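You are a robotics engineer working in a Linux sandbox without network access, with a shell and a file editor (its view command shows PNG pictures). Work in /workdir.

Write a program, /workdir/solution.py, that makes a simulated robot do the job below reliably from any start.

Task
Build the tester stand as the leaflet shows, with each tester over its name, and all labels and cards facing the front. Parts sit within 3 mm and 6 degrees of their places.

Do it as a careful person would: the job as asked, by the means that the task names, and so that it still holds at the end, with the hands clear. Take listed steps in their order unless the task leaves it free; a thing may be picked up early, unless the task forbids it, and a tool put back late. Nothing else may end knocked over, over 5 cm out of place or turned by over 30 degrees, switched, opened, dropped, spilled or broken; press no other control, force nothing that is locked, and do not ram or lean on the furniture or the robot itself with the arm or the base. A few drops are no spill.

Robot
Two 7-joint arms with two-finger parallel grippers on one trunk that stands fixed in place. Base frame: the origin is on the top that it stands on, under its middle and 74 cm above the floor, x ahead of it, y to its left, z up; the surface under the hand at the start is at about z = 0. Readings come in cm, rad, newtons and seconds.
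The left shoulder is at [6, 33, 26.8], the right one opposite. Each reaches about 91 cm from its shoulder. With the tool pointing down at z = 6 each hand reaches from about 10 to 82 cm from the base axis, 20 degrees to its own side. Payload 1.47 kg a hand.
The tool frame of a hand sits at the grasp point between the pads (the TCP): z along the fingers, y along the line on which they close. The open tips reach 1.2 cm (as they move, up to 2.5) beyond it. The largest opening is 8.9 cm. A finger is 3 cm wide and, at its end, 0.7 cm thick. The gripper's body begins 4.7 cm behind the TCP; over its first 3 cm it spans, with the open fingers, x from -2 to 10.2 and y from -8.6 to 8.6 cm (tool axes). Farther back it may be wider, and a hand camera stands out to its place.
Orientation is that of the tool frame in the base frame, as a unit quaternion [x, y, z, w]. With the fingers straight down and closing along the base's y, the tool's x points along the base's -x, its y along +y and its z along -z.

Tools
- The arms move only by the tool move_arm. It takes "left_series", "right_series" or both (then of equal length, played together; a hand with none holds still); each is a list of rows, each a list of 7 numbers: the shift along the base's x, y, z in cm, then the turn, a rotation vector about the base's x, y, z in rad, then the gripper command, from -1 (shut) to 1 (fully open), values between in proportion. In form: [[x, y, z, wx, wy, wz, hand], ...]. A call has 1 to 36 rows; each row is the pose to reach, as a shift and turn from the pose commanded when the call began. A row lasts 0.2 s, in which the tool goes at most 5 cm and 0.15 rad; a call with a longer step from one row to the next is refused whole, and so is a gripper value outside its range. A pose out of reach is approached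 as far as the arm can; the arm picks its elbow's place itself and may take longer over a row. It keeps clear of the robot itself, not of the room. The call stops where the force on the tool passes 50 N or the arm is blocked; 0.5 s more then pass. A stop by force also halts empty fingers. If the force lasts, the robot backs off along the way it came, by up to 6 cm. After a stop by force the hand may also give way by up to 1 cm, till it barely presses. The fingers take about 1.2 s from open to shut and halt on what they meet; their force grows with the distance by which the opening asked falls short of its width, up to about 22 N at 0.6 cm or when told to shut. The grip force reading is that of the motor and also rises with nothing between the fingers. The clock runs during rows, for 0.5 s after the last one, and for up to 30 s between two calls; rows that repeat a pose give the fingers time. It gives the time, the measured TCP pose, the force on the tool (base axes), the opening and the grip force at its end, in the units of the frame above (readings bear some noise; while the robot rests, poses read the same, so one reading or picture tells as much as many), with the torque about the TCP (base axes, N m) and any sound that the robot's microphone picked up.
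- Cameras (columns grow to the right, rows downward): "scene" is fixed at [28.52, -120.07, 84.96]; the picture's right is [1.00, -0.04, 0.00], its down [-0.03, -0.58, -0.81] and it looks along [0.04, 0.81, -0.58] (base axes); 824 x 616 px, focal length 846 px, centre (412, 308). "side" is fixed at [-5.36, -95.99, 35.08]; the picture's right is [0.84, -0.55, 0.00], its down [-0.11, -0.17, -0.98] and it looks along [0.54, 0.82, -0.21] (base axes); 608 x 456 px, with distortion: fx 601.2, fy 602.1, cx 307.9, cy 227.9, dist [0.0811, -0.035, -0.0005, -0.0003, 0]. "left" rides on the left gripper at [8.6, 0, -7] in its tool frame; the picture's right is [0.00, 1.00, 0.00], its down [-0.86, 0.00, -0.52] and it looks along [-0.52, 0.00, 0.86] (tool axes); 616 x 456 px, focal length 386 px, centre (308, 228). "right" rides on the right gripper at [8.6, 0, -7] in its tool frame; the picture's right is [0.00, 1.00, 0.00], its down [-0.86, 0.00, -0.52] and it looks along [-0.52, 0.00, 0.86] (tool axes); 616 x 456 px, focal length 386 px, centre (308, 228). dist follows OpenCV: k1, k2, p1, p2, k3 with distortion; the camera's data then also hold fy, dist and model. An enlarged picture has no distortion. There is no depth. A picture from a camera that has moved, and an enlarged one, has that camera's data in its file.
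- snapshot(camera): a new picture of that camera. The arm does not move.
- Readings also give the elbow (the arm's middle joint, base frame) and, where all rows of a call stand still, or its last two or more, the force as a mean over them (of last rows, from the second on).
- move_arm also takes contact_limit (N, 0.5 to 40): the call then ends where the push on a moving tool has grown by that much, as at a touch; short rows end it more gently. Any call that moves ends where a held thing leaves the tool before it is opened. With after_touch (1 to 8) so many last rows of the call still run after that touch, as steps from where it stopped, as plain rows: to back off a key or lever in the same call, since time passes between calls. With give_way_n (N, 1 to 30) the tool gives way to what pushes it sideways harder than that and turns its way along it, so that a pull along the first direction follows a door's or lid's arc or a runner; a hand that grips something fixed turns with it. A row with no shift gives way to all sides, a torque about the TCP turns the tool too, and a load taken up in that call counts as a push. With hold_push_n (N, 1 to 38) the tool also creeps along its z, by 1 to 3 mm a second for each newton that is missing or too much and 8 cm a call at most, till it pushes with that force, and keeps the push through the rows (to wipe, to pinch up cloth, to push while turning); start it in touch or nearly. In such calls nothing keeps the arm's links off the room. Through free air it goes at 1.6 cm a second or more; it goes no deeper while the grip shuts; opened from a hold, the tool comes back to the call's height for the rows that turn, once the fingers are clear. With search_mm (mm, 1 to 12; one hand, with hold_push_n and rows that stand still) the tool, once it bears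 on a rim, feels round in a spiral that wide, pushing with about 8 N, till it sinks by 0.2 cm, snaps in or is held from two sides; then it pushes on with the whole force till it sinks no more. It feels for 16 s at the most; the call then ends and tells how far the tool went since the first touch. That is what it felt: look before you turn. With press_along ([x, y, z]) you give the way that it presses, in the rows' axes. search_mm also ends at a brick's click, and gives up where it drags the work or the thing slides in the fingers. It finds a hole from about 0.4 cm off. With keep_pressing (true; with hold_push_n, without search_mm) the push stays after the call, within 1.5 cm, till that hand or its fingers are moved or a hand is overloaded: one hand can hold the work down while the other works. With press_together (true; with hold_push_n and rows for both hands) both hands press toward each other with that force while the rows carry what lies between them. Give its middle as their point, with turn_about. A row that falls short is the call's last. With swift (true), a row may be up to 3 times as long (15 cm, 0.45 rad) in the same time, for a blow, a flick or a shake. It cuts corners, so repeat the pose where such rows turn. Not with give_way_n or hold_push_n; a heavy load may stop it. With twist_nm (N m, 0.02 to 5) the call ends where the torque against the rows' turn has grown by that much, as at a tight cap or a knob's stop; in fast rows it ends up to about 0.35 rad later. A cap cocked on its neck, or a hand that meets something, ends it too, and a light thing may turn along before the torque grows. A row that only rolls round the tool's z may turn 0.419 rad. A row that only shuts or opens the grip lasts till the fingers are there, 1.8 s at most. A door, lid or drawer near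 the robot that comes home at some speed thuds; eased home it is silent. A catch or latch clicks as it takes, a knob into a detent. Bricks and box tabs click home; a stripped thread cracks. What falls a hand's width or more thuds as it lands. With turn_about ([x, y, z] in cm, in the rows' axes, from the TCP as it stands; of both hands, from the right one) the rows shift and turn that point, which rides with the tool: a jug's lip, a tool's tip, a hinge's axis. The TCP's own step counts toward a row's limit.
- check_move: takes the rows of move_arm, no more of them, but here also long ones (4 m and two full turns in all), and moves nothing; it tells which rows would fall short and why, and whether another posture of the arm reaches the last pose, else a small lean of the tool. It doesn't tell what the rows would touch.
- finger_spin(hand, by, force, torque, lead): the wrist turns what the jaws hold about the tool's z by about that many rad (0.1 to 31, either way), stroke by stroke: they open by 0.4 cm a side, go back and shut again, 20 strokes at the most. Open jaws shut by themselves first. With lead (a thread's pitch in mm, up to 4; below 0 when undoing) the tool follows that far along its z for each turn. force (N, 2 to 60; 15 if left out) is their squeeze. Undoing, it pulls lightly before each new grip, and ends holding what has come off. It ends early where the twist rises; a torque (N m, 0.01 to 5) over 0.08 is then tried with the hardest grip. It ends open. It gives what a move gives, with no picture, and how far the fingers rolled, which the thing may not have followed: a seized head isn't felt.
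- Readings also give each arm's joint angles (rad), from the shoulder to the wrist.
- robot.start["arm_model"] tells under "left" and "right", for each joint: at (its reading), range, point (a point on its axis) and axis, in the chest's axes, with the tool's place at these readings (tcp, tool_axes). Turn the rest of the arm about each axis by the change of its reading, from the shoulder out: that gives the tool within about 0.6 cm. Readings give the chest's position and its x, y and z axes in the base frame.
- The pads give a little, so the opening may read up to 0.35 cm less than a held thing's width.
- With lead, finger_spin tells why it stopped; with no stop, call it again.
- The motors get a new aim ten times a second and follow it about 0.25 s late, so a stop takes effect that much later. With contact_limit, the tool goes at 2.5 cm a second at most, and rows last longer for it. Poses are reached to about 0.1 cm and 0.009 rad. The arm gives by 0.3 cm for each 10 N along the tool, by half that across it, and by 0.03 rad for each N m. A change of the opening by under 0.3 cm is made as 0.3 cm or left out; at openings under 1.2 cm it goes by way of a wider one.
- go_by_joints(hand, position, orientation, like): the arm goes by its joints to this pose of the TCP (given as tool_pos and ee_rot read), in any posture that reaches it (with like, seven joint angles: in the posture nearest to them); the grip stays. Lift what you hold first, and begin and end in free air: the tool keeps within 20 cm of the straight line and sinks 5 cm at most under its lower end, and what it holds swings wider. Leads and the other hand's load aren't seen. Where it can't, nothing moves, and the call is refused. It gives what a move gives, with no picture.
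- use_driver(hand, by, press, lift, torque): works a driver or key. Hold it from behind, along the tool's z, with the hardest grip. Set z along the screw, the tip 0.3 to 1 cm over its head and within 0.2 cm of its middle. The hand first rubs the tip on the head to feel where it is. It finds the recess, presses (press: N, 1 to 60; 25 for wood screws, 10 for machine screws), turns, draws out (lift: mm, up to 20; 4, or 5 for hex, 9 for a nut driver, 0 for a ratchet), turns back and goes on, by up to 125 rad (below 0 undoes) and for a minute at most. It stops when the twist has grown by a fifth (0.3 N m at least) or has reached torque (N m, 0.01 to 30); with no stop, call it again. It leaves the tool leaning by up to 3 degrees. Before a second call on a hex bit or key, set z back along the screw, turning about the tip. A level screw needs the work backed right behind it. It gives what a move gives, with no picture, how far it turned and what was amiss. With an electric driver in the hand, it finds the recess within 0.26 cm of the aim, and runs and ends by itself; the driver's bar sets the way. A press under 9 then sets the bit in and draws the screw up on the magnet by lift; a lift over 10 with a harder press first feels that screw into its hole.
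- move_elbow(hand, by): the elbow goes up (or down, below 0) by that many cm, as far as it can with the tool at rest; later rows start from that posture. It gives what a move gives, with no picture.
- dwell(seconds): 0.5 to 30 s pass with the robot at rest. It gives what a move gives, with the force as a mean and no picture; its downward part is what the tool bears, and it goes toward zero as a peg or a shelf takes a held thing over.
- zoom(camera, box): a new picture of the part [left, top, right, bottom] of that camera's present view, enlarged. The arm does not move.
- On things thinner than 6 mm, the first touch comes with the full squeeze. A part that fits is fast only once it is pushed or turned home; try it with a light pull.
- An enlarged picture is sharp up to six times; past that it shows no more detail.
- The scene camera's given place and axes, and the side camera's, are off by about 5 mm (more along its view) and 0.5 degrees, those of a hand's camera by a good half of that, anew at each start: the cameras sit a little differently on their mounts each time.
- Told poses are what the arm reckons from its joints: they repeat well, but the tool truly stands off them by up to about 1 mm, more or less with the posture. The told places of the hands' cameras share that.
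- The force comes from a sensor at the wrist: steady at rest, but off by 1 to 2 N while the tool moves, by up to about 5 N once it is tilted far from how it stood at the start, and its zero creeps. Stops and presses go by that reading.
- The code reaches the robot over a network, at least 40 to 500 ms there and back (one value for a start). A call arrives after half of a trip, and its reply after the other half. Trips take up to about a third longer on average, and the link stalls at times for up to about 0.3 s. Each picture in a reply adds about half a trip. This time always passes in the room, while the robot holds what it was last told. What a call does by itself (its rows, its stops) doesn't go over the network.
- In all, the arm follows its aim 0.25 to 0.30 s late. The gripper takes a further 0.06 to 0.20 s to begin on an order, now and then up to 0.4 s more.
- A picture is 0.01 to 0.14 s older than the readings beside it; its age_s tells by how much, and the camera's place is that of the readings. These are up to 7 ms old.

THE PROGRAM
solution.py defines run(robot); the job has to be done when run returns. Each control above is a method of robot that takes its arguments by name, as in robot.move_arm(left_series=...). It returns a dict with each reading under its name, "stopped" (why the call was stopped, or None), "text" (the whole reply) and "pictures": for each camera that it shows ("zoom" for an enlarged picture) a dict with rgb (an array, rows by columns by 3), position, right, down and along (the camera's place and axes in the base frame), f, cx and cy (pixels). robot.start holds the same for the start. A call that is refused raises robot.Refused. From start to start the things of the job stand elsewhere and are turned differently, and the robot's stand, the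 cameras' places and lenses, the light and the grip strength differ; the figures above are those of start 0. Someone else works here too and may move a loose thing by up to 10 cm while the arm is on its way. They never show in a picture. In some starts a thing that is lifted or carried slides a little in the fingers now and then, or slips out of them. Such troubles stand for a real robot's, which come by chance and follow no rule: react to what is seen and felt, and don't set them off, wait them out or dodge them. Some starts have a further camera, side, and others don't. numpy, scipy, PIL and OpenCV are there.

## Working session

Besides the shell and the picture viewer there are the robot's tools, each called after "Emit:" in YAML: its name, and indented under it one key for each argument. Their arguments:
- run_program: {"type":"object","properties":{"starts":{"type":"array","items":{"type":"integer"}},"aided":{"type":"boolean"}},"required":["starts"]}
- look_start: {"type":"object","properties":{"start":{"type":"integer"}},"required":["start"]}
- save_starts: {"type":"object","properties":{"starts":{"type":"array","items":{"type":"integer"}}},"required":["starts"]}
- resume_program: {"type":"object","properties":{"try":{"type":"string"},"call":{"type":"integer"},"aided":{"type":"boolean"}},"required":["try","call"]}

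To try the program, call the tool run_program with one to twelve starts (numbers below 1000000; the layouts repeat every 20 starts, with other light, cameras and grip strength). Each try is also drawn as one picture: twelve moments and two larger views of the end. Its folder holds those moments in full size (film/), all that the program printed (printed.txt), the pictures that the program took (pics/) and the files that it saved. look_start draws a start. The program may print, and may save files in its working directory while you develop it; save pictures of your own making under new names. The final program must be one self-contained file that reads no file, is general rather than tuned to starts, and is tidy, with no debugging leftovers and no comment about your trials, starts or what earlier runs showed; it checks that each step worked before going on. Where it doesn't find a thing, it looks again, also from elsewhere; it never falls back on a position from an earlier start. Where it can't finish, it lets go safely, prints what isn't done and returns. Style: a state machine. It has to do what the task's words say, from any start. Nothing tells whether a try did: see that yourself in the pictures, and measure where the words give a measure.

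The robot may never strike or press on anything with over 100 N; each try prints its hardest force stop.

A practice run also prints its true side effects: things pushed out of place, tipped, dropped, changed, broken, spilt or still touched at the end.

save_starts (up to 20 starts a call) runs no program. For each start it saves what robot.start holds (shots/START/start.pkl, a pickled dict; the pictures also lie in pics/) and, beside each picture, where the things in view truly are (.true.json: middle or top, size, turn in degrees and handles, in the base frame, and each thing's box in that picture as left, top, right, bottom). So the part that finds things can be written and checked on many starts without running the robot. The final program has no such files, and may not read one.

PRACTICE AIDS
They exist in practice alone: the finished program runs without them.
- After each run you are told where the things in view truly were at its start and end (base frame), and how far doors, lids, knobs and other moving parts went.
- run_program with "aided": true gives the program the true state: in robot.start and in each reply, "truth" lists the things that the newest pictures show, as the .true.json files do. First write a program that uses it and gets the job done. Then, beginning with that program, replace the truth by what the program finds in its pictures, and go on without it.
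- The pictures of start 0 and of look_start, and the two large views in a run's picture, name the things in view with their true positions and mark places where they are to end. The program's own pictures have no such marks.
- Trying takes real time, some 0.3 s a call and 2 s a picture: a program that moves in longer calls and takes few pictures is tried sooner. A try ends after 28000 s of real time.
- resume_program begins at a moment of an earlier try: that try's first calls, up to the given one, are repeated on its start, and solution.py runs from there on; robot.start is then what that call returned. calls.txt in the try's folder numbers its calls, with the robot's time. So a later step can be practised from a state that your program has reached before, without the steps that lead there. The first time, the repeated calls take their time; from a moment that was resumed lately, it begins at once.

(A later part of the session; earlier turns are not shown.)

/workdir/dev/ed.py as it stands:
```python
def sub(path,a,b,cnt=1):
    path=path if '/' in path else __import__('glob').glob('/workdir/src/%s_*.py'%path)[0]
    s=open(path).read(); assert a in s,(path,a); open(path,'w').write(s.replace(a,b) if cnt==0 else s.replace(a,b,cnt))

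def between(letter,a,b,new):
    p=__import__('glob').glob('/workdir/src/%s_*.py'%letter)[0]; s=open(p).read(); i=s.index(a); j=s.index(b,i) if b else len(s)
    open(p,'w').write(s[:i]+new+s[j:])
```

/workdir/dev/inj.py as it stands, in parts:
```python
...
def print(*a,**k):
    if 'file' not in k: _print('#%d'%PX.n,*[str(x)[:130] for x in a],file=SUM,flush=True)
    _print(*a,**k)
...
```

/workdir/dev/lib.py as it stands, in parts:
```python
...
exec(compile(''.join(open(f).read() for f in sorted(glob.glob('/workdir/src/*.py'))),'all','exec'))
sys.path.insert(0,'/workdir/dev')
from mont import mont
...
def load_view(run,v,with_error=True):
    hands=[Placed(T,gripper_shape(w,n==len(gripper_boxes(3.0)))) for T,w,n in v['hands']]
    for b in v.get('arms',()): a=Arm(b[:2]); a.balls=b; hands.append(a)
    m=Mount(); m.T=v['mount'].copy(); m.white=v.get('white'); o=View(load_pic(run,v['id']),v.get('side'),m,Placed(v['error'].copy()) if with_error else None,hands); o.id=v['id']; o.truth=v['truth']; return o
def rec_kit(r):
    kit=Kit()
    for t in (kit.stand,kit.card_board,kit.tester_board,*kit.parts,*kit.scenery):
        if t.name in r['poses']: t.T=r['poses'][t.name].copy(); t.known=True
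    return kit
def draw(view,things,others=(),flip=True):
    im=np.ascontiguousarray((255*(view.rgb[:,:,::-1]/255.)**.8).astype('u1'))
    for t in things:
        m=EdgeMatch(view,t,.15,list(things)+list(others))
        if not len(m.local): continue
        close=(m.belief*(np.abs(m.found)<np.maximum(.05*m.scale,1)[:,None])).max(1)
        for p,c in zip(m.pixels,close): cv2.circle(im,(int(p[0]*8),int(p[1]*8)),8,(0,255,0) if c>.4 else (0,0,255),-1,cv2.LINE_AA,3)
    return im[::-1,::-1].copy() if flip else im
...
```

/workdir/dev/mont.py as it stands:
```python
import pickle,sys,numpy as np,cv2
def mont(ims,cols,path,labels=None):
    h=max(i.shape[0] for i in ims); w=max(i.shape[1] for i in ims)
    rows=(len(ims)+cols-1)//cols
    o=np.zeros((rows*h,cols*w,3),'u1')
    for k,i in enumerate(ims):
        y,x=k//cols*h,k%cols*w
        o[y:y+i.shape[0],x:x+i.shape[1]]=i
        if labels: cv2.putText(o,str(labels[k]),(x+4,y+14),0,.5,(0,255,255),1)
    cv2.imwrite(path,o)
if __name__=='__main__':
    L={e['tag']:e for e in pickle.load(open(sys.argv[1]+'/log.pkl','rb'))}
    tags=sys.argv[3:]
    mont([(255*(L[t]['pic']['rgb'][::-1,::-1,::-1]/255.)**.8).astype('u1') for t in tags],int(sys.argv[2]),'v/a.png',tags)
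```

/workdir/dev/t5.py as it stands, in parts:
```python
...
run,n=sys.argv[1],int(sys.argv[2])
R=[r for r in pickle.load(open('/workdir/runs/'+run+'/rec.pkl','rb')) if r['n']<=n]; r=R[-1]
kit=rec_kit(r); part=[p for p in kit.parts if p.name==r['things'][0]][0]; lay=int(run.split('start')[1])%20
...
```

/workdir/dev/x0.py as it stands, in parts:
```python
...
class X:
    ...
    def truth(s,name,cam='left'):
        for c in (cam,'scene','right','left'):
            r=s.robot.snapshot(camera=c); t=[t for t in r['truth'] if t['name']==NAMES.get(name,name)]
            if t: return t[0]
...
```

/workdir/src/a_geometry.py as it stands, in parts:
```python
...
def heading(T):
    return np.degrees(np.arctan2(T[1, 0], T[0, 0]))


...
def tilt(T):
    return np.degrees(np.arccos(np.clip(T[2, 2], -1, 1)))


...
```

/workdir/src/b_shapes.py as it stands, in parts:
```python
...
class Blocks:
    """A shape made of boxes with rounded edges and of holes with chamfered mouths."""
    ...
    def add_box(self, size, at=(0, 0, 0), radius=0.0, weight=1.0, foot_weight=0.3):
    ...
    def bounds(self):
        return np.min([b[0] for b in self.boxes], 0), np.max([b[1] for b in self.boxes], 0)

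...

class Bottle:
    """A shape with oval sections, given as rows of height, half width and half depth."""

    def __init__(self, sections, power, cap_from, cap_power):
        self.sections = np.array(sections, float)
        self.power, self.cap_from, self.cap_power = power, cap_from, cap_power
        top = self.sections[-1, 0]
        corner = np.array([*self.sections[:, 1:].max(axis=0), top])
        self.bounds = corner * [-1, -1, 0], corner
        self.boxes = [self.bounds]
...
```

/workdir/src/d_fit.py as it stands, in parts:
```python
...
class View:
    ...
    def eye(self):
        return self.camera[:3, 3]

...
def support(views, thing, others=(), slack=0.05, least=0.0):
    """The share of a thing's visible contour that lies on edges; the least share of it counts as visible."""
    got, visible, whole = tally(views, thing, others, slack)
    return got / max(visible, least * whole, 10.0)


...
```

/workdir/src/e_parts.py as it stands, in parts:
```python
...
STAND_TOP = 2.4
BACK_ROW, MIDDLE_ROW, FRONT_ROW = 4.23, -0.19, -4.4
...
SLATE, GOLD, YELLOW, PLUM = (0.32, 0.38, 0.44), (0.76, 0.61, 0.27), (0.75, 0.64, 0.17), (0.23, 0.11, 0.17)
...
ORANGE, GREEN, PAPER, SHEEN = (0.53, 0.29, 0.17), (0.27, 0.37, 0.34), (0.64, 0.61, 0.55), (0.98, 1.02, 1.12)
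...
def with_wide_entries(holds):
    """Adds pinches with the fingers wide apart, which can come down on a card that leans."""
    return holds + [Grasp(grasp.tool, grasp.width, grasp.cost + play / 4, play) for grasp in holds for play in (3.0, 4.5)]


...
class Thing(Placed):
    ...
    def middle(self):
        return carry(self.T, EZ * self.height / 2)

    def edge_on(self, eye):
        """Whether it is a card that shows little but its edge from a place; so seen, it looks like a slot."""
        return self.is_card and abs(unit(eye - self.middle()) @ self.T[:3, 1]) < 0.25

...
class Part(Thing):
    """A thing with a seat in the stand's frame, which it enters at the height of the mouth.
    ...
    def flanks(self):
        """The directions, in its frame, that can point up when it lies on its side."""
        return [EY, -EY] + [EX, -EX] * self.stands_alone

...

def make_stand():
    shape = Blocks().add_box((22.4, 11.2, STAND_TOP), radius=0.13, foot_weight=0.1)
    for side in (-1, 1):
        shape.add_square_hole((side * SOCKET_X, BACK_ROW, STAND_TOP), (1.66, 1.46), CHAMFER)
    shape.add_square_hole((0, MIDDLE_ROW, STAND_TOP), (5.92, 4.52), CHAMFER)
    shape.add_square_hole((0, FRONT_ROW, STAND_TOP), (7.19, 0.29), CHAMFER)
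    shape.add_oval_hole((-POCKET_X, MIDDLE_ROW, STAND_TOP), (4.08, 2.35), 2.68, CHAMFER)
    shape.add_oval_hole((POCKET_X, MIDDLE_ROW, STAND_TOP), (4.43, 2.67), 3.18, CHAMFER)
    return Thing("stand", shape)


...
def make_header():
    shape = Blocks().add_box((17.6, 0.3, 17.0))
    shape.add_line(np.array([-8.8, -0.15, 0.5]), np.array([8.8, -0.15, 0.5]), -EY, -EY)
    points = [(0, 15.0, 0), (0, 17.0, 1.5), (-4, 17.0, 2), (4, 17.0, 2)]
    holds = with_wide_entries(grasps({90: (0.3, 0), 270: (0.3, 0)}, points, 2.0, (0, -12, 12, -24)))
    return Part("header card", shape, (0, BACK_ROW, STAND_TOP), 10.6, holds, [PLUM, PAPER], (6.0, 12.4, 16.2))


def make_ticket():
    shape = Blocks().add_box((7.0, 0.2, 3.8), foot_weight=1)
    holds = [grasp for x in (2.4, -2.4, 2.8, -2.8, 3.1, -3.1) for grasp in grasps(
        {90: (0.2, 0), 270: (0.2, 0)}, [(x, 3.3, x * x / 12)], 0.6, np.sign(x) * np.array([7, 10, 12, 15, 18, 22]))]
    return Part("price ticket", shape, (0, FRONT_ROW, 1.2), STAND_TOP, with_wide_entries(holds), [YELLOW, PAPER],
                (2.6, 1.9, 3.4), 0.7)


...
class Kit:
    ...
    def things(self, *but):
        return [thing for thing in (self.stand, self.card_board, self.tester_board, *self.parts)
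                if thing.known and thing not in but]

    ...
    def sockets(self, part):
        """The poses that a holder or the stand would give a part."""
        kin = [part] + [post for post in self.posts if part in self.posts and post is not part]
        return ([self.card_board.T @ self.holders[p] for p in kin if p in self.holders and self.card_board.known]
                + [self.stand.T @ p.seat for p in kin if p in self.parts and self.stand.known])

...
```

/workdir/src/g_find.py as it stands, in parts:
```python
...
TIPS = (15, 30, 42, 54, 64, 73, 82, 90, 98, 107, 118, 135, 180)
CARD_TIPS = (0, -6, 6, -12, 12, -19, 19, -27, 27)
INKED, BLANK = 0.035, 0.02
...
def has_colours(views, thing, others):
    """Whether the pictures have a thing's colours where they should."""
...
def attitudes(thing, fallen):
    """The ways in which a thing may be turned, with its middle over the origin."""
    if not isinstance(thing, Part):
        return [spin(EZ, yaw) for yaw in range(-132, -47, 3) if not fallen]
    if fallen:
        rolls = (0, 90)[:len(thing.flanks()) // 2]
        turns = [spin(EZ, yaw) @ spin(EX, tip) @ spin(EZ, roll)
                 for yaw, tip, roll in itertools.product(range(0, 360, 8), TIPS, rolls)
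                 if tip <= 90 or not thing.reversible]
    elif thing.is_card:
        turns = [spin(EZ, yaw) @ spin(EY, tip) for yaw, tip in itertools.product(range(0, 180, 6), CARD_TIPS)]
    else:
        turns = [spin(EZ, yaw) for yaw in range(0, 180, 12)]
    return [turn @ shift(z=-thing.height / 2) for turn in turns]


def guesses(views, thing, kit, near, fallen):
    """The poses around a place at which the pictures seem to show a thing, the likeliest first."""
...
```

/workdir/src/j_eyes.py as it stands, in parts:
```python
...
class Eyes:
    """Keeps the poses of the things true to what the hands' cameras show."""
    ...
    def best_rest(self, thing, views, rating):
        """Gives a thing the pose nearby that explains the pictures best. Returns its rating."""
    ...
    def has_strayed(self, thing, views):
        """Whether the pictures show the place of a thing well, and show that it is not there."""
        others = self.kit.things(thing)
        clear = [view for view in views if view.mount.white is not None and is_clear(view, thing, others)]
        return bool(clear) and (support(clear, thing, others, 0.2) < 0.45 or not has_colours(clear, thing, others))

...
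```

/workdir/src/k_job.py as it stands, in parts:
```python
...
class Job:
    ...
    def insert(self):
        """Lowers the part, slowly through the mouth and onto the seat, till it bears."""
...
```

View /workdir/v/a.png

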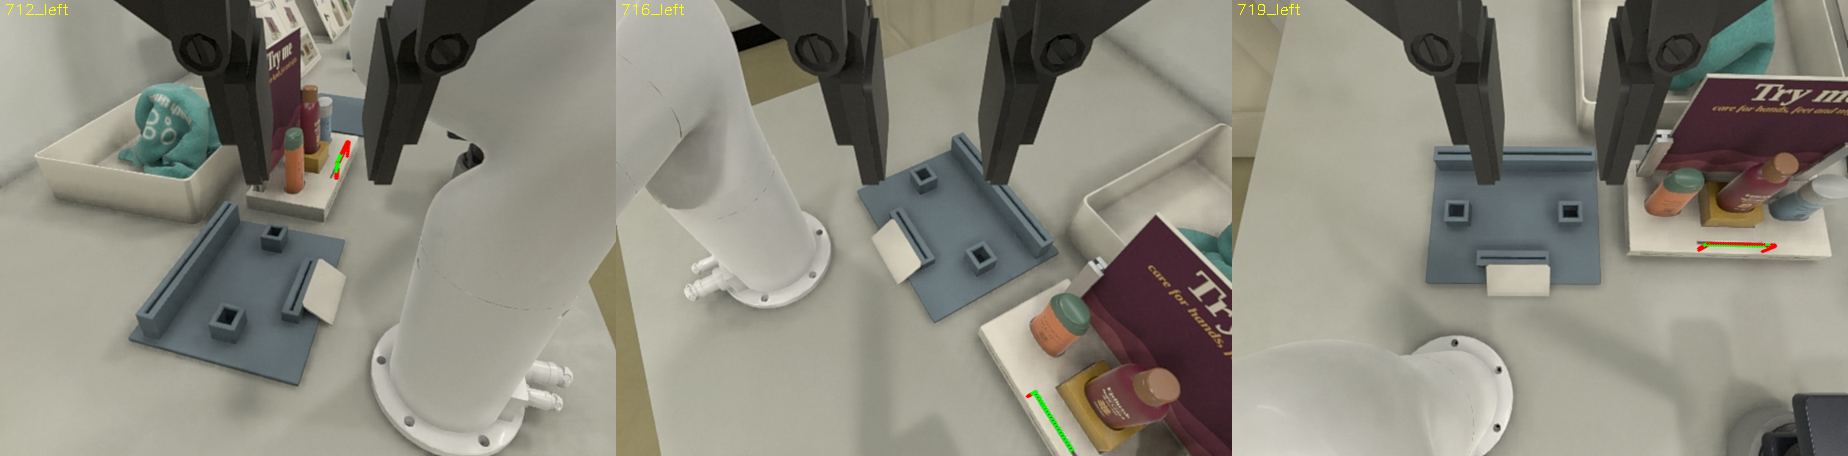

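```bash
cd /workdir && cat > dev/r3.py <<'EOF'
from lib import *
ims=[];lab=[]
for a in sys.argv[2:]:
    run,n=a.split(':'); run='runs/'+run; R=pickle.load(open(run+'/rec.pkl','rb'))
    r=[r for r in R if r['n']==int(n)][0]
    kit=rec_kit(r); th=[t for t in kit.things() if t.name in r['things']]
    for v in r['views']:
        w=load_view(run,v); ims.append(draw(w,th,kit.things())); lab.append(run[5:]+' '+v['id'])
mont(ims,int(sys.argv[1]),'v/a.png',lab)
EOF
python3 dev/r3.py 3 038_start7:680 038_start11:729 038_start2:724
```

```text
(no output)
```

View /workdir/v/a.png

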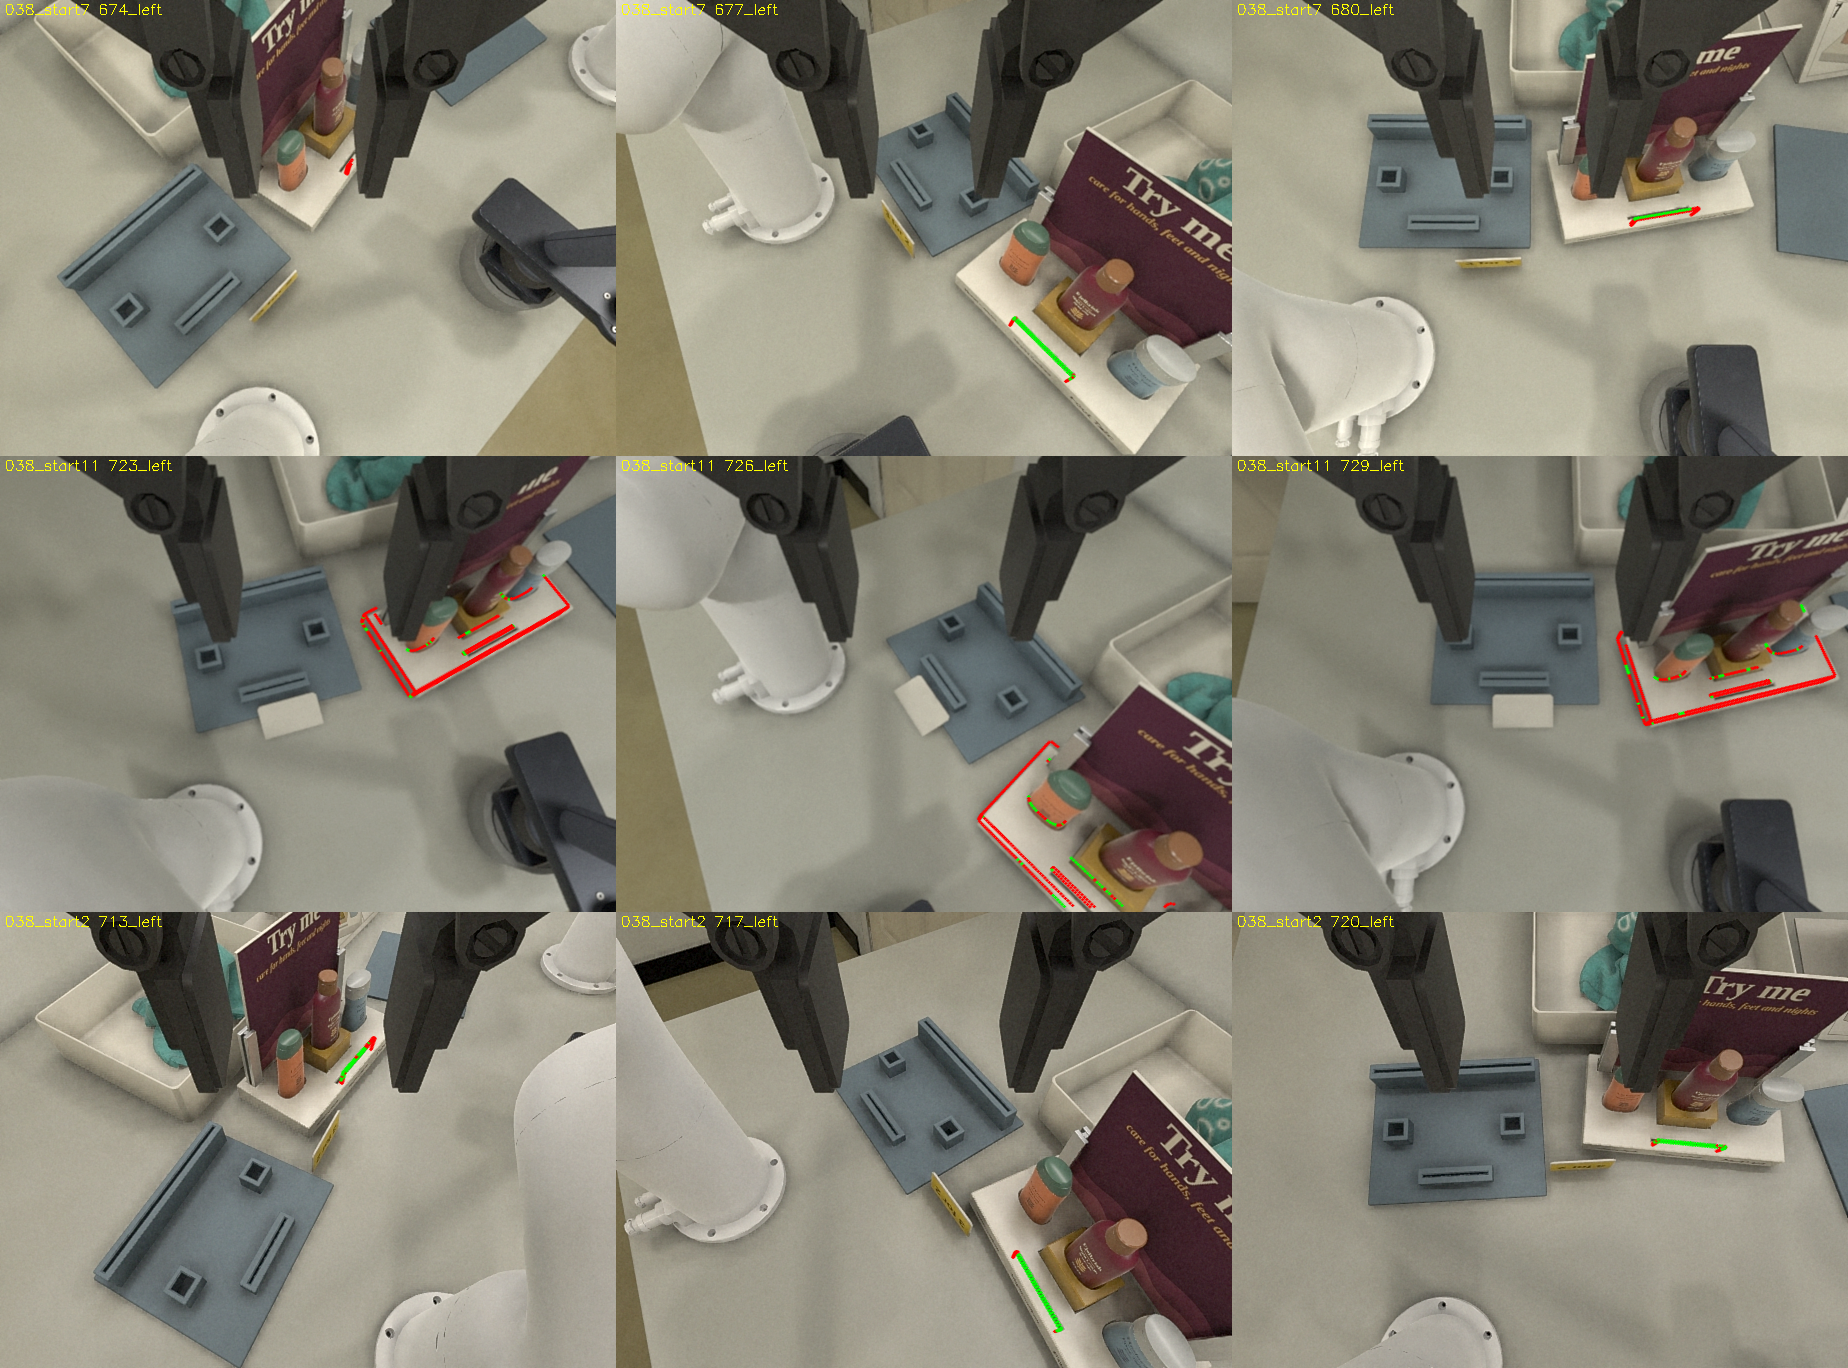

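```bash
cd /workdir && cat > /tmp/e4.py <<'EOF'
import sys; sys.path.insert(0,'/workdir/dev')
from ed import *
sub('b','''class Bottle:
''','''class Sheet(Blocks):
    """A thin box, of which one face is seen at a time."""

    def surface(self, eye):
        half_width, half_depth, height = self.bounds[1]
        return np.array([(x * half_width, np.sign(eye[1]) * half_depth, z * height)
                         for x, z in itertools.product((-0.8, -0.4, 0, 0.4, 0.8), (0.45, 0.7))])


class Bottle:
''')
sub('e','''def make_stand():''','''class Card(Part):
    """Its front has the one colour given and its back is bare."""

    def paint(self, T, points):
        return [(colour, points[:, 1] < 0) for colour in self.colours] + [(PAPER, points[:, 1] > 0)]


def make_stand():''')
sub('e','shape = Blocks().add_box((17.6, 0.3, 17.0))','shape = Sheet().add_box((17.6, 0.3, 17.0))')
sub('e','shape = Blocks().add_box((7.0, 0.2, 3.8), foot_weight=1)','shape = Sheet().add_box((7.0, 0.2, 3.8), foot_weight=1)')
sub('e','return Part("header card", shape, (0, BACK_ROW, STAND_TOP), 10.6, holds, [PLUM, PAPER], (6.0, 12.4, 16.2))','return Card("header card", shape, (0, BACK_ROW, STAND_TOP), 10.6, holds, [PLUM], (6.0, 12.4, 16.2))')
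sub('e','''    return Part("price ticket", shape, (0, FRONT_ROW, 1.2), STAND_TOP, with_wide_entries(holds), [YELLOW, PAPER],
                (2.6, 1.9, 3.4), 0.7)
''','''    return Card("price ticket", shape, (0, FRONT_ROW, 1.2), STAND_TOP, with_wide_entries(holds), [YELLOW],
                (2.6, 1.9, 3.4), 0.7)
''')
sub('g','''        rolls = (0, 90)[:len(thing.flanks()) // 2]
''','''        rolls = (0, 180 if thing.is_card else 90)
''')
sub('g','range(0, 180, 6), CARD_TIPS','range(0, 360, 6), CARD_TIPS')
sub('g','(0, -6, 6, -12, 12, -19, 19, -27, 27)','(0, -7, 7, -15, 15, -25, 25, 90)')
sub('j','support(clear, thing, others, 0.2) < 0.45','support(clear, thing, others, 0.3) < 0.45')
EOF
python3 /tmp/e4.py && cat > dev/t13.py <<'EOF'
"""t13.py run:call ...: the candidates of a search, offline"""
from lib import *
ims=[];lab=[]
for a in sys.argv[1:]:
    run,n=a.split(':'); run='/workdir/runs/'+run; R=pickle.load(open(run+'/rec.pkl','rb'))
    r=[r for r in R if r['n']==int(n) and r['tag']=='search'][-1]
    kit=rec_kit(r); part=[p for p in kit.parts if p.name==r['things'][0]][0]; part.known=False
    views=[load_view(run,v,False) for v in r['views']]; tr=(views[-1].truth.get(part.name) or [{}])[0]
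    print(a,'truth',tr.get('centre'),tr.get('yaw'),tr.get('tilt'))
    eyes=Eyes(None,kit,None); others=kit.things(part); top=(0,None)
    for name,tries in (('sock',kit.sockets(part)),('up',guesses(views,part,kit,r['near'],False)),('fall',guesses(views,part,kit,r['near'],True))):
        t0=time.time()
        for i,part.T in enumerate(itertools.islice(tries,5)):
            g=part.middle(); s=eyes.best_rest(part,views,lambda:support(views,part,others,least=.45)); c=has_colours(views,part,others)
            print('  ',name,g.round(1),'->',part.middle().round(2),'y%.0f t%.0f'%(heading(part.T),tilt(part.T)),'s %.2f'%s,c,[round(float(support([v],part,others,least=.45)),2) for v in views],[int(part.edge_on(v.eye)) for v in views])
            if c and s>top[0]: top=s,[draw(v,[part],others) for v in views]
        print('   %.0fs'%(time.time()-t0))
    if top[1]: ims+=top[1]; lab+=[a]*len(top[1])
mont(ims,3,'/workdir/v/a.png',lab)
EOF
export OMP_NUM_THREADS=1 OPENBLAS_NUM_THREADS=1; python3 dev/t13.py 038_start7:680 038_start2:724 038_start13:724 038_start11:737
```

```text
038_start7:680 truth [16.0, 21.0, 1.9] -87.0 0
   sock [20.6 26.5  2.6] -> [19.84 25.9   2.7 ] y-90 t0 s 0.86 False [0.92, 0.78, 0.88] [1, 0, 0]
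   sock [21.7  1.7  3.1] -> [21.37  1.8   2.58] y-80 t7 s 0.88 False [0.32, 0.93, 0.83] [1, 1, 1]
   1s
   up [15.2 20.8  1.9] -> [15.92 20.98  1.9 ] y92 t0 s 0.98 False [1.0, 0.94, 0.99] [1, 1, 1]
   up [15.2 20.8  2.3] -> [15.92 20.98  1.9 ] y92 t0 s 0.98 False [1.0, 0.94, 0.99] [1, 1, 1]
   up [15.2 21.3  2.3] -> [15.92 20.98  1.9 ] y92 t0 s 0.98 False [1.0, 0.94, 0.99] [1, 1, 1]
   up [15.2 19.8  1.9] -> [15.92 20.78  1.91] y93 t0 s 0.93 False [0.97, 0.93, 0.89] [1, 1, 1]
   up [15.2 19.8  2.3] -> [15.83 20.82  2.37] y92 t5 s 0.93 False [0.97, 0.89, 0.94] [1, 1, 1]
   7s
   fall [15.2 20.8  1.9] -> [15.91 20.98  1.91] y-88 t180 s 0.98 False [1.0, 0.95, 0.99] [1, 1, 1]
   fall [15.2 21.8  1.9] -> [15.55 20.94  1.92] y-95 t180 s 0.64 True [0.66, 0.59, 0.68] [1, 1, 1]
   fall [14.7 21.3  1.9] -> [15.15 20.92  2.12] y-78 t171 s 0.67 True [0.68, 0.66, 0.68] [0, 0, 0]
   fall [15.2 19.8  1.9] -> [15.92 20.98  1.91] y-87 t180 s 0.98 False [1.0, 0.95, 0.99] [1, 1, 1]
   fall [15.2 21.8  1.9] -> [15.87 21.84  1.91] y-88 t180 s 0.82 False [0.89, 0.75, 0.84] [1, 1, 1]
   16s
038_start2:724 truth [26.1, 18.4, 1.9] 93.0 180
   sock [25.1 32.4  2.6] -> [24.97 32.37  2.03] y-87 t7 s 0.86 False [0.9, 0.77, 0.92] [1, 1, 1]
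   sock [28.5  6.9  3.2] -> [28.24  7.06  2.99] y-96 t6 s 0.78 False [0.62, 0.89, 0.83] [1, 1, 1]
   1s
   up [26.9 10.   3.2] -> [27.14 10.27  1.91] y85 t1 s 0.74 True [0.69, 0.83, 0.71] [0, 1, 1]
   up [26.9  9.   3.2] -> [27.03  8.99  1.9 ] y85 t1 s 0.71 True [0.59, 0.81, 0.73] [1, 1, 1]
   up [26.9  7.5  3.2] -> [26.93  7.7   1.91] y86 t1 s 0.73 True [0.69, 0.8, 0.7] [1, 1, 1]
   up [26.9  8.   3.2] -> [26.95  8.03  1.92] y85 t1 s 0.73 True [0.67, 0.81, 0.73] [1, 1, 1]
   up [26.9  9.   2.7] -> [27.05  9.03  1.9 ] y85 t0 s 0.71 True [0.6, 0.79, 0.74] [0, 0, 1]
   10s
   fall [25.4 18.5  1.9] -> [26.34 18.39  1.86] y-86 t180 s 0.94 False [0.9, 0.95, 0.98] [1, 0, 1]
   fall [25.4 17.5  1.9] -> [25.9  18.25  1.9 ] y-73 t179 s 0.60 True [0.62, 0.56, 0.61] [1, 0, 1]
   fall [39.9 21.5  1.7] -> [39.88 21.73  1.88] y-93 t0 s 0.57 False [0.67, 0.45, 0.61] [0, 0, 0]
   fall [26.4 18.5  1.9] -> [26.34 18.39  1.86] y94 t180 s 0.94 True [0.9, 0.96, 0.97] [1, 0, 1]
   fall [24.9 18.5  1.9] -> [24.96 18.84  1.88] y-68 t179 s 0.50 True [0.5, 0.54, 0.44] [1, 0, 1]
   19s
038_start13:724 truth [18.2, 26.2, 1.1] -91.0 123
   sock [20.6 26.9  2.6] -> [20.32 26.56  2.61] y-90 t10 s 0.81 False [0.61, 0.83, 1.0] [1, 1, 1]
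   sock [22.1  2.6  3.1] -> [22.02  2.82  3.03] y-90 t11 s 0.79 False [0.63, 1.0, 0.78] [1, 1, 1]
   1s
   up [20.7  6.3  1.9] -> [20.77  6.32  2.04] y89 t3 s 0.65 True [0.71, 0.63, 0.63] [1, 0, 1]
   up [20.7  7.8  1.9] -> [20.87  7.62  1.67] y89 t3 s 0.67 True [0.77, 0.58, 0.68] [1, 0, 1]
   up [20.7  5.3  1.9] -> [20.76  5.26  1.99] y89 t3 s 0.69 True [0.74, 0.68, 0.66] [1, 0, 1]
   up [20.7  9.8  1.9] -> [20.77  9.99  1.9 ] y84 t0 s 0.51 True [0.57, 0.48, 0.48] [1, 1, 1]
   up [20.7  7.8  3.2] -> [20.83  7.69  1.87] y89 t2 s 0.63 True [0.72, 0.57, 0.62] [1, 0, 1]
   9s
   fall [20.7  7.8  1.9] -> [20.87  7.63  1.67] y-91 t177 s 0.66 True [0.77, 0.51, 0.71] [1, 0, 0]
   fall [20.7  8.8  1.9] -> [20.74  8.62  2.21] y-91 t176 s 0.63 True [0.69, 0.55, 0.66] [1, 0, 0]
   fall [20.7  6.8  1.9] -> [20.74  6.59  2.18] y-93 t174 s 0.66 True [0.76, 0.62, 0.63] [1, 0, 0]
   fall [20.7  9.8  1.9] -> [20.79  9.86  2.13] y-93 t174 s 0.62 True [0.76, 0.52, 0.6] [1, 0, 0]
   fall [20.7 10.8  1.9] -> [20.88 10.61  1.89] y-93 t179 s 0.56 True [0.61, 0.51, 0.56] [1, 0, 1]
   18s
038_start11:737 truth [17.2, 20.5, 0.5] -90.0 103
   sock [20.3 21.7  2.7] -> [19.86 21.31  2.21] y-90 t5 s 0.92 False [0.96, 0.83, 0.97] [1, 1, 1]
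   sock [18.7 -4.8  3.1] -> [18.44 -4.45  2.52] y-77 t6 s 0.86 False [0.81, 0.75, 0.84] [1, 1, 1]
   1s
   up [15.7 -0.2  2.3] -> [16.19 -0.84  1.9 ] y102 t0 s 0.48 True [0.44, 0.52, 0.47] [1, 1, 1]
   up [15.2  0.8  3.2] -> [15.94  0.8   2.39] y107 t31 s 0.48 True [0.59, 0.41, 0.47] [1, 1, 1]
   up [15.2  1.8  2.7] -> [15.46  2.29  1.9 ] y103 t0 s 0.51 True [0.49, 0.56, 0.5] [1, 1, 1]
   up [15.2  1.8  3.2] -> [15.46  2.3   1.89] y103 t1 s 0.50 True [0.53, 0.48, 0.5] [1, 1, 1]
   up [36.7 10.8  3.5] -> [36.62 10.53  3.53] y-140 t93 s 0.56 True [0.4, 0.64, 0.69] [0, 0, 0]
   8s
   fall [34.7 12.8  1.7] -> [34.65 12.47  1.5 ] y-84 t30 s 0.52 False [0.53, 0.61, 0.32] [1, 1, 1]
   fall [35.2 17.8  1.5] -> [34.25 17.79  1.9 ] y-84 t0 s 0.52 False [0.5, 0.5, 0.54] [0, 0, 0]
   fall [34.7 15.3  1.7] -> [34.55 15.23  1.88] y-86 t0 s 0.50 False [0.5, 0.59, 0.42] [0, 0, 0]
   fall [34.7 13.8  1.7] -> [34.58 13.71  1.91] y-91 t0 s 0.45 False [0.49, 0.3, 0.55] [0, 0, 0]
   fall [12.2 31.8  1.9] -> [12.19 31.81  1.9 ] y-108 t180 s 0.00 True [0.0, 0.04, 0.0] [1, 1, 1]
   15s
```

```bash
cd /workdir && wc -l src/* && ls dev old && ls runs | tail -20
```

```text
    98 src/a_geometry.py
   283 src/b_shapes.py
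   212 src/d_fit.py
   416 src/e_parts.py
   191 src/f_robot.py
   179 src/g_find.py
   409 src/h_plan.py
   102 src/i_move.py
   324 src/j_eyes.py
   340 src/k_job.py
  2554 total
dev:
aid.py
b1.py
b2.py
b3.py
b4.py
build.py
c1.py
c2.py
c3.py
c4.py
c5.py
cards.py
col.py
dbg.py
dv.py
ed.py
f1.py
g1.py
inj.py
keep_013.py
land.py
lg.py
lib.py
m0.pkl
m1.py
m2.py
m3.py
ml0.pkl
mont.py
moved.py
p1.py
p2.py
p3.py
p4.py
p5.py
p6.py
plib.py
pv.py
r1.py
r2.py
r3.py
reach.py
reach2.py
rect.py
s1.py
s2.py
st.py
t1.py
t10.py
t11.py
t12.py
t13.py
t2.py
t3.py
t4.py
t5.py
t6.py
t7.py
t8.py
t9.py
x0.py
x1.py
x2.py

old:
src_014
src_027
src_031
src_033
src_036
036_start129
036_start131
036_start132
036_start133
037_start0
037_start1
037_start10
037_start11
037_start2
037_start3
037_start4
037_start5
037_start6
037_start7
037_start8
037_start9
038_start11
038_start13
038_start2
038_start7
```

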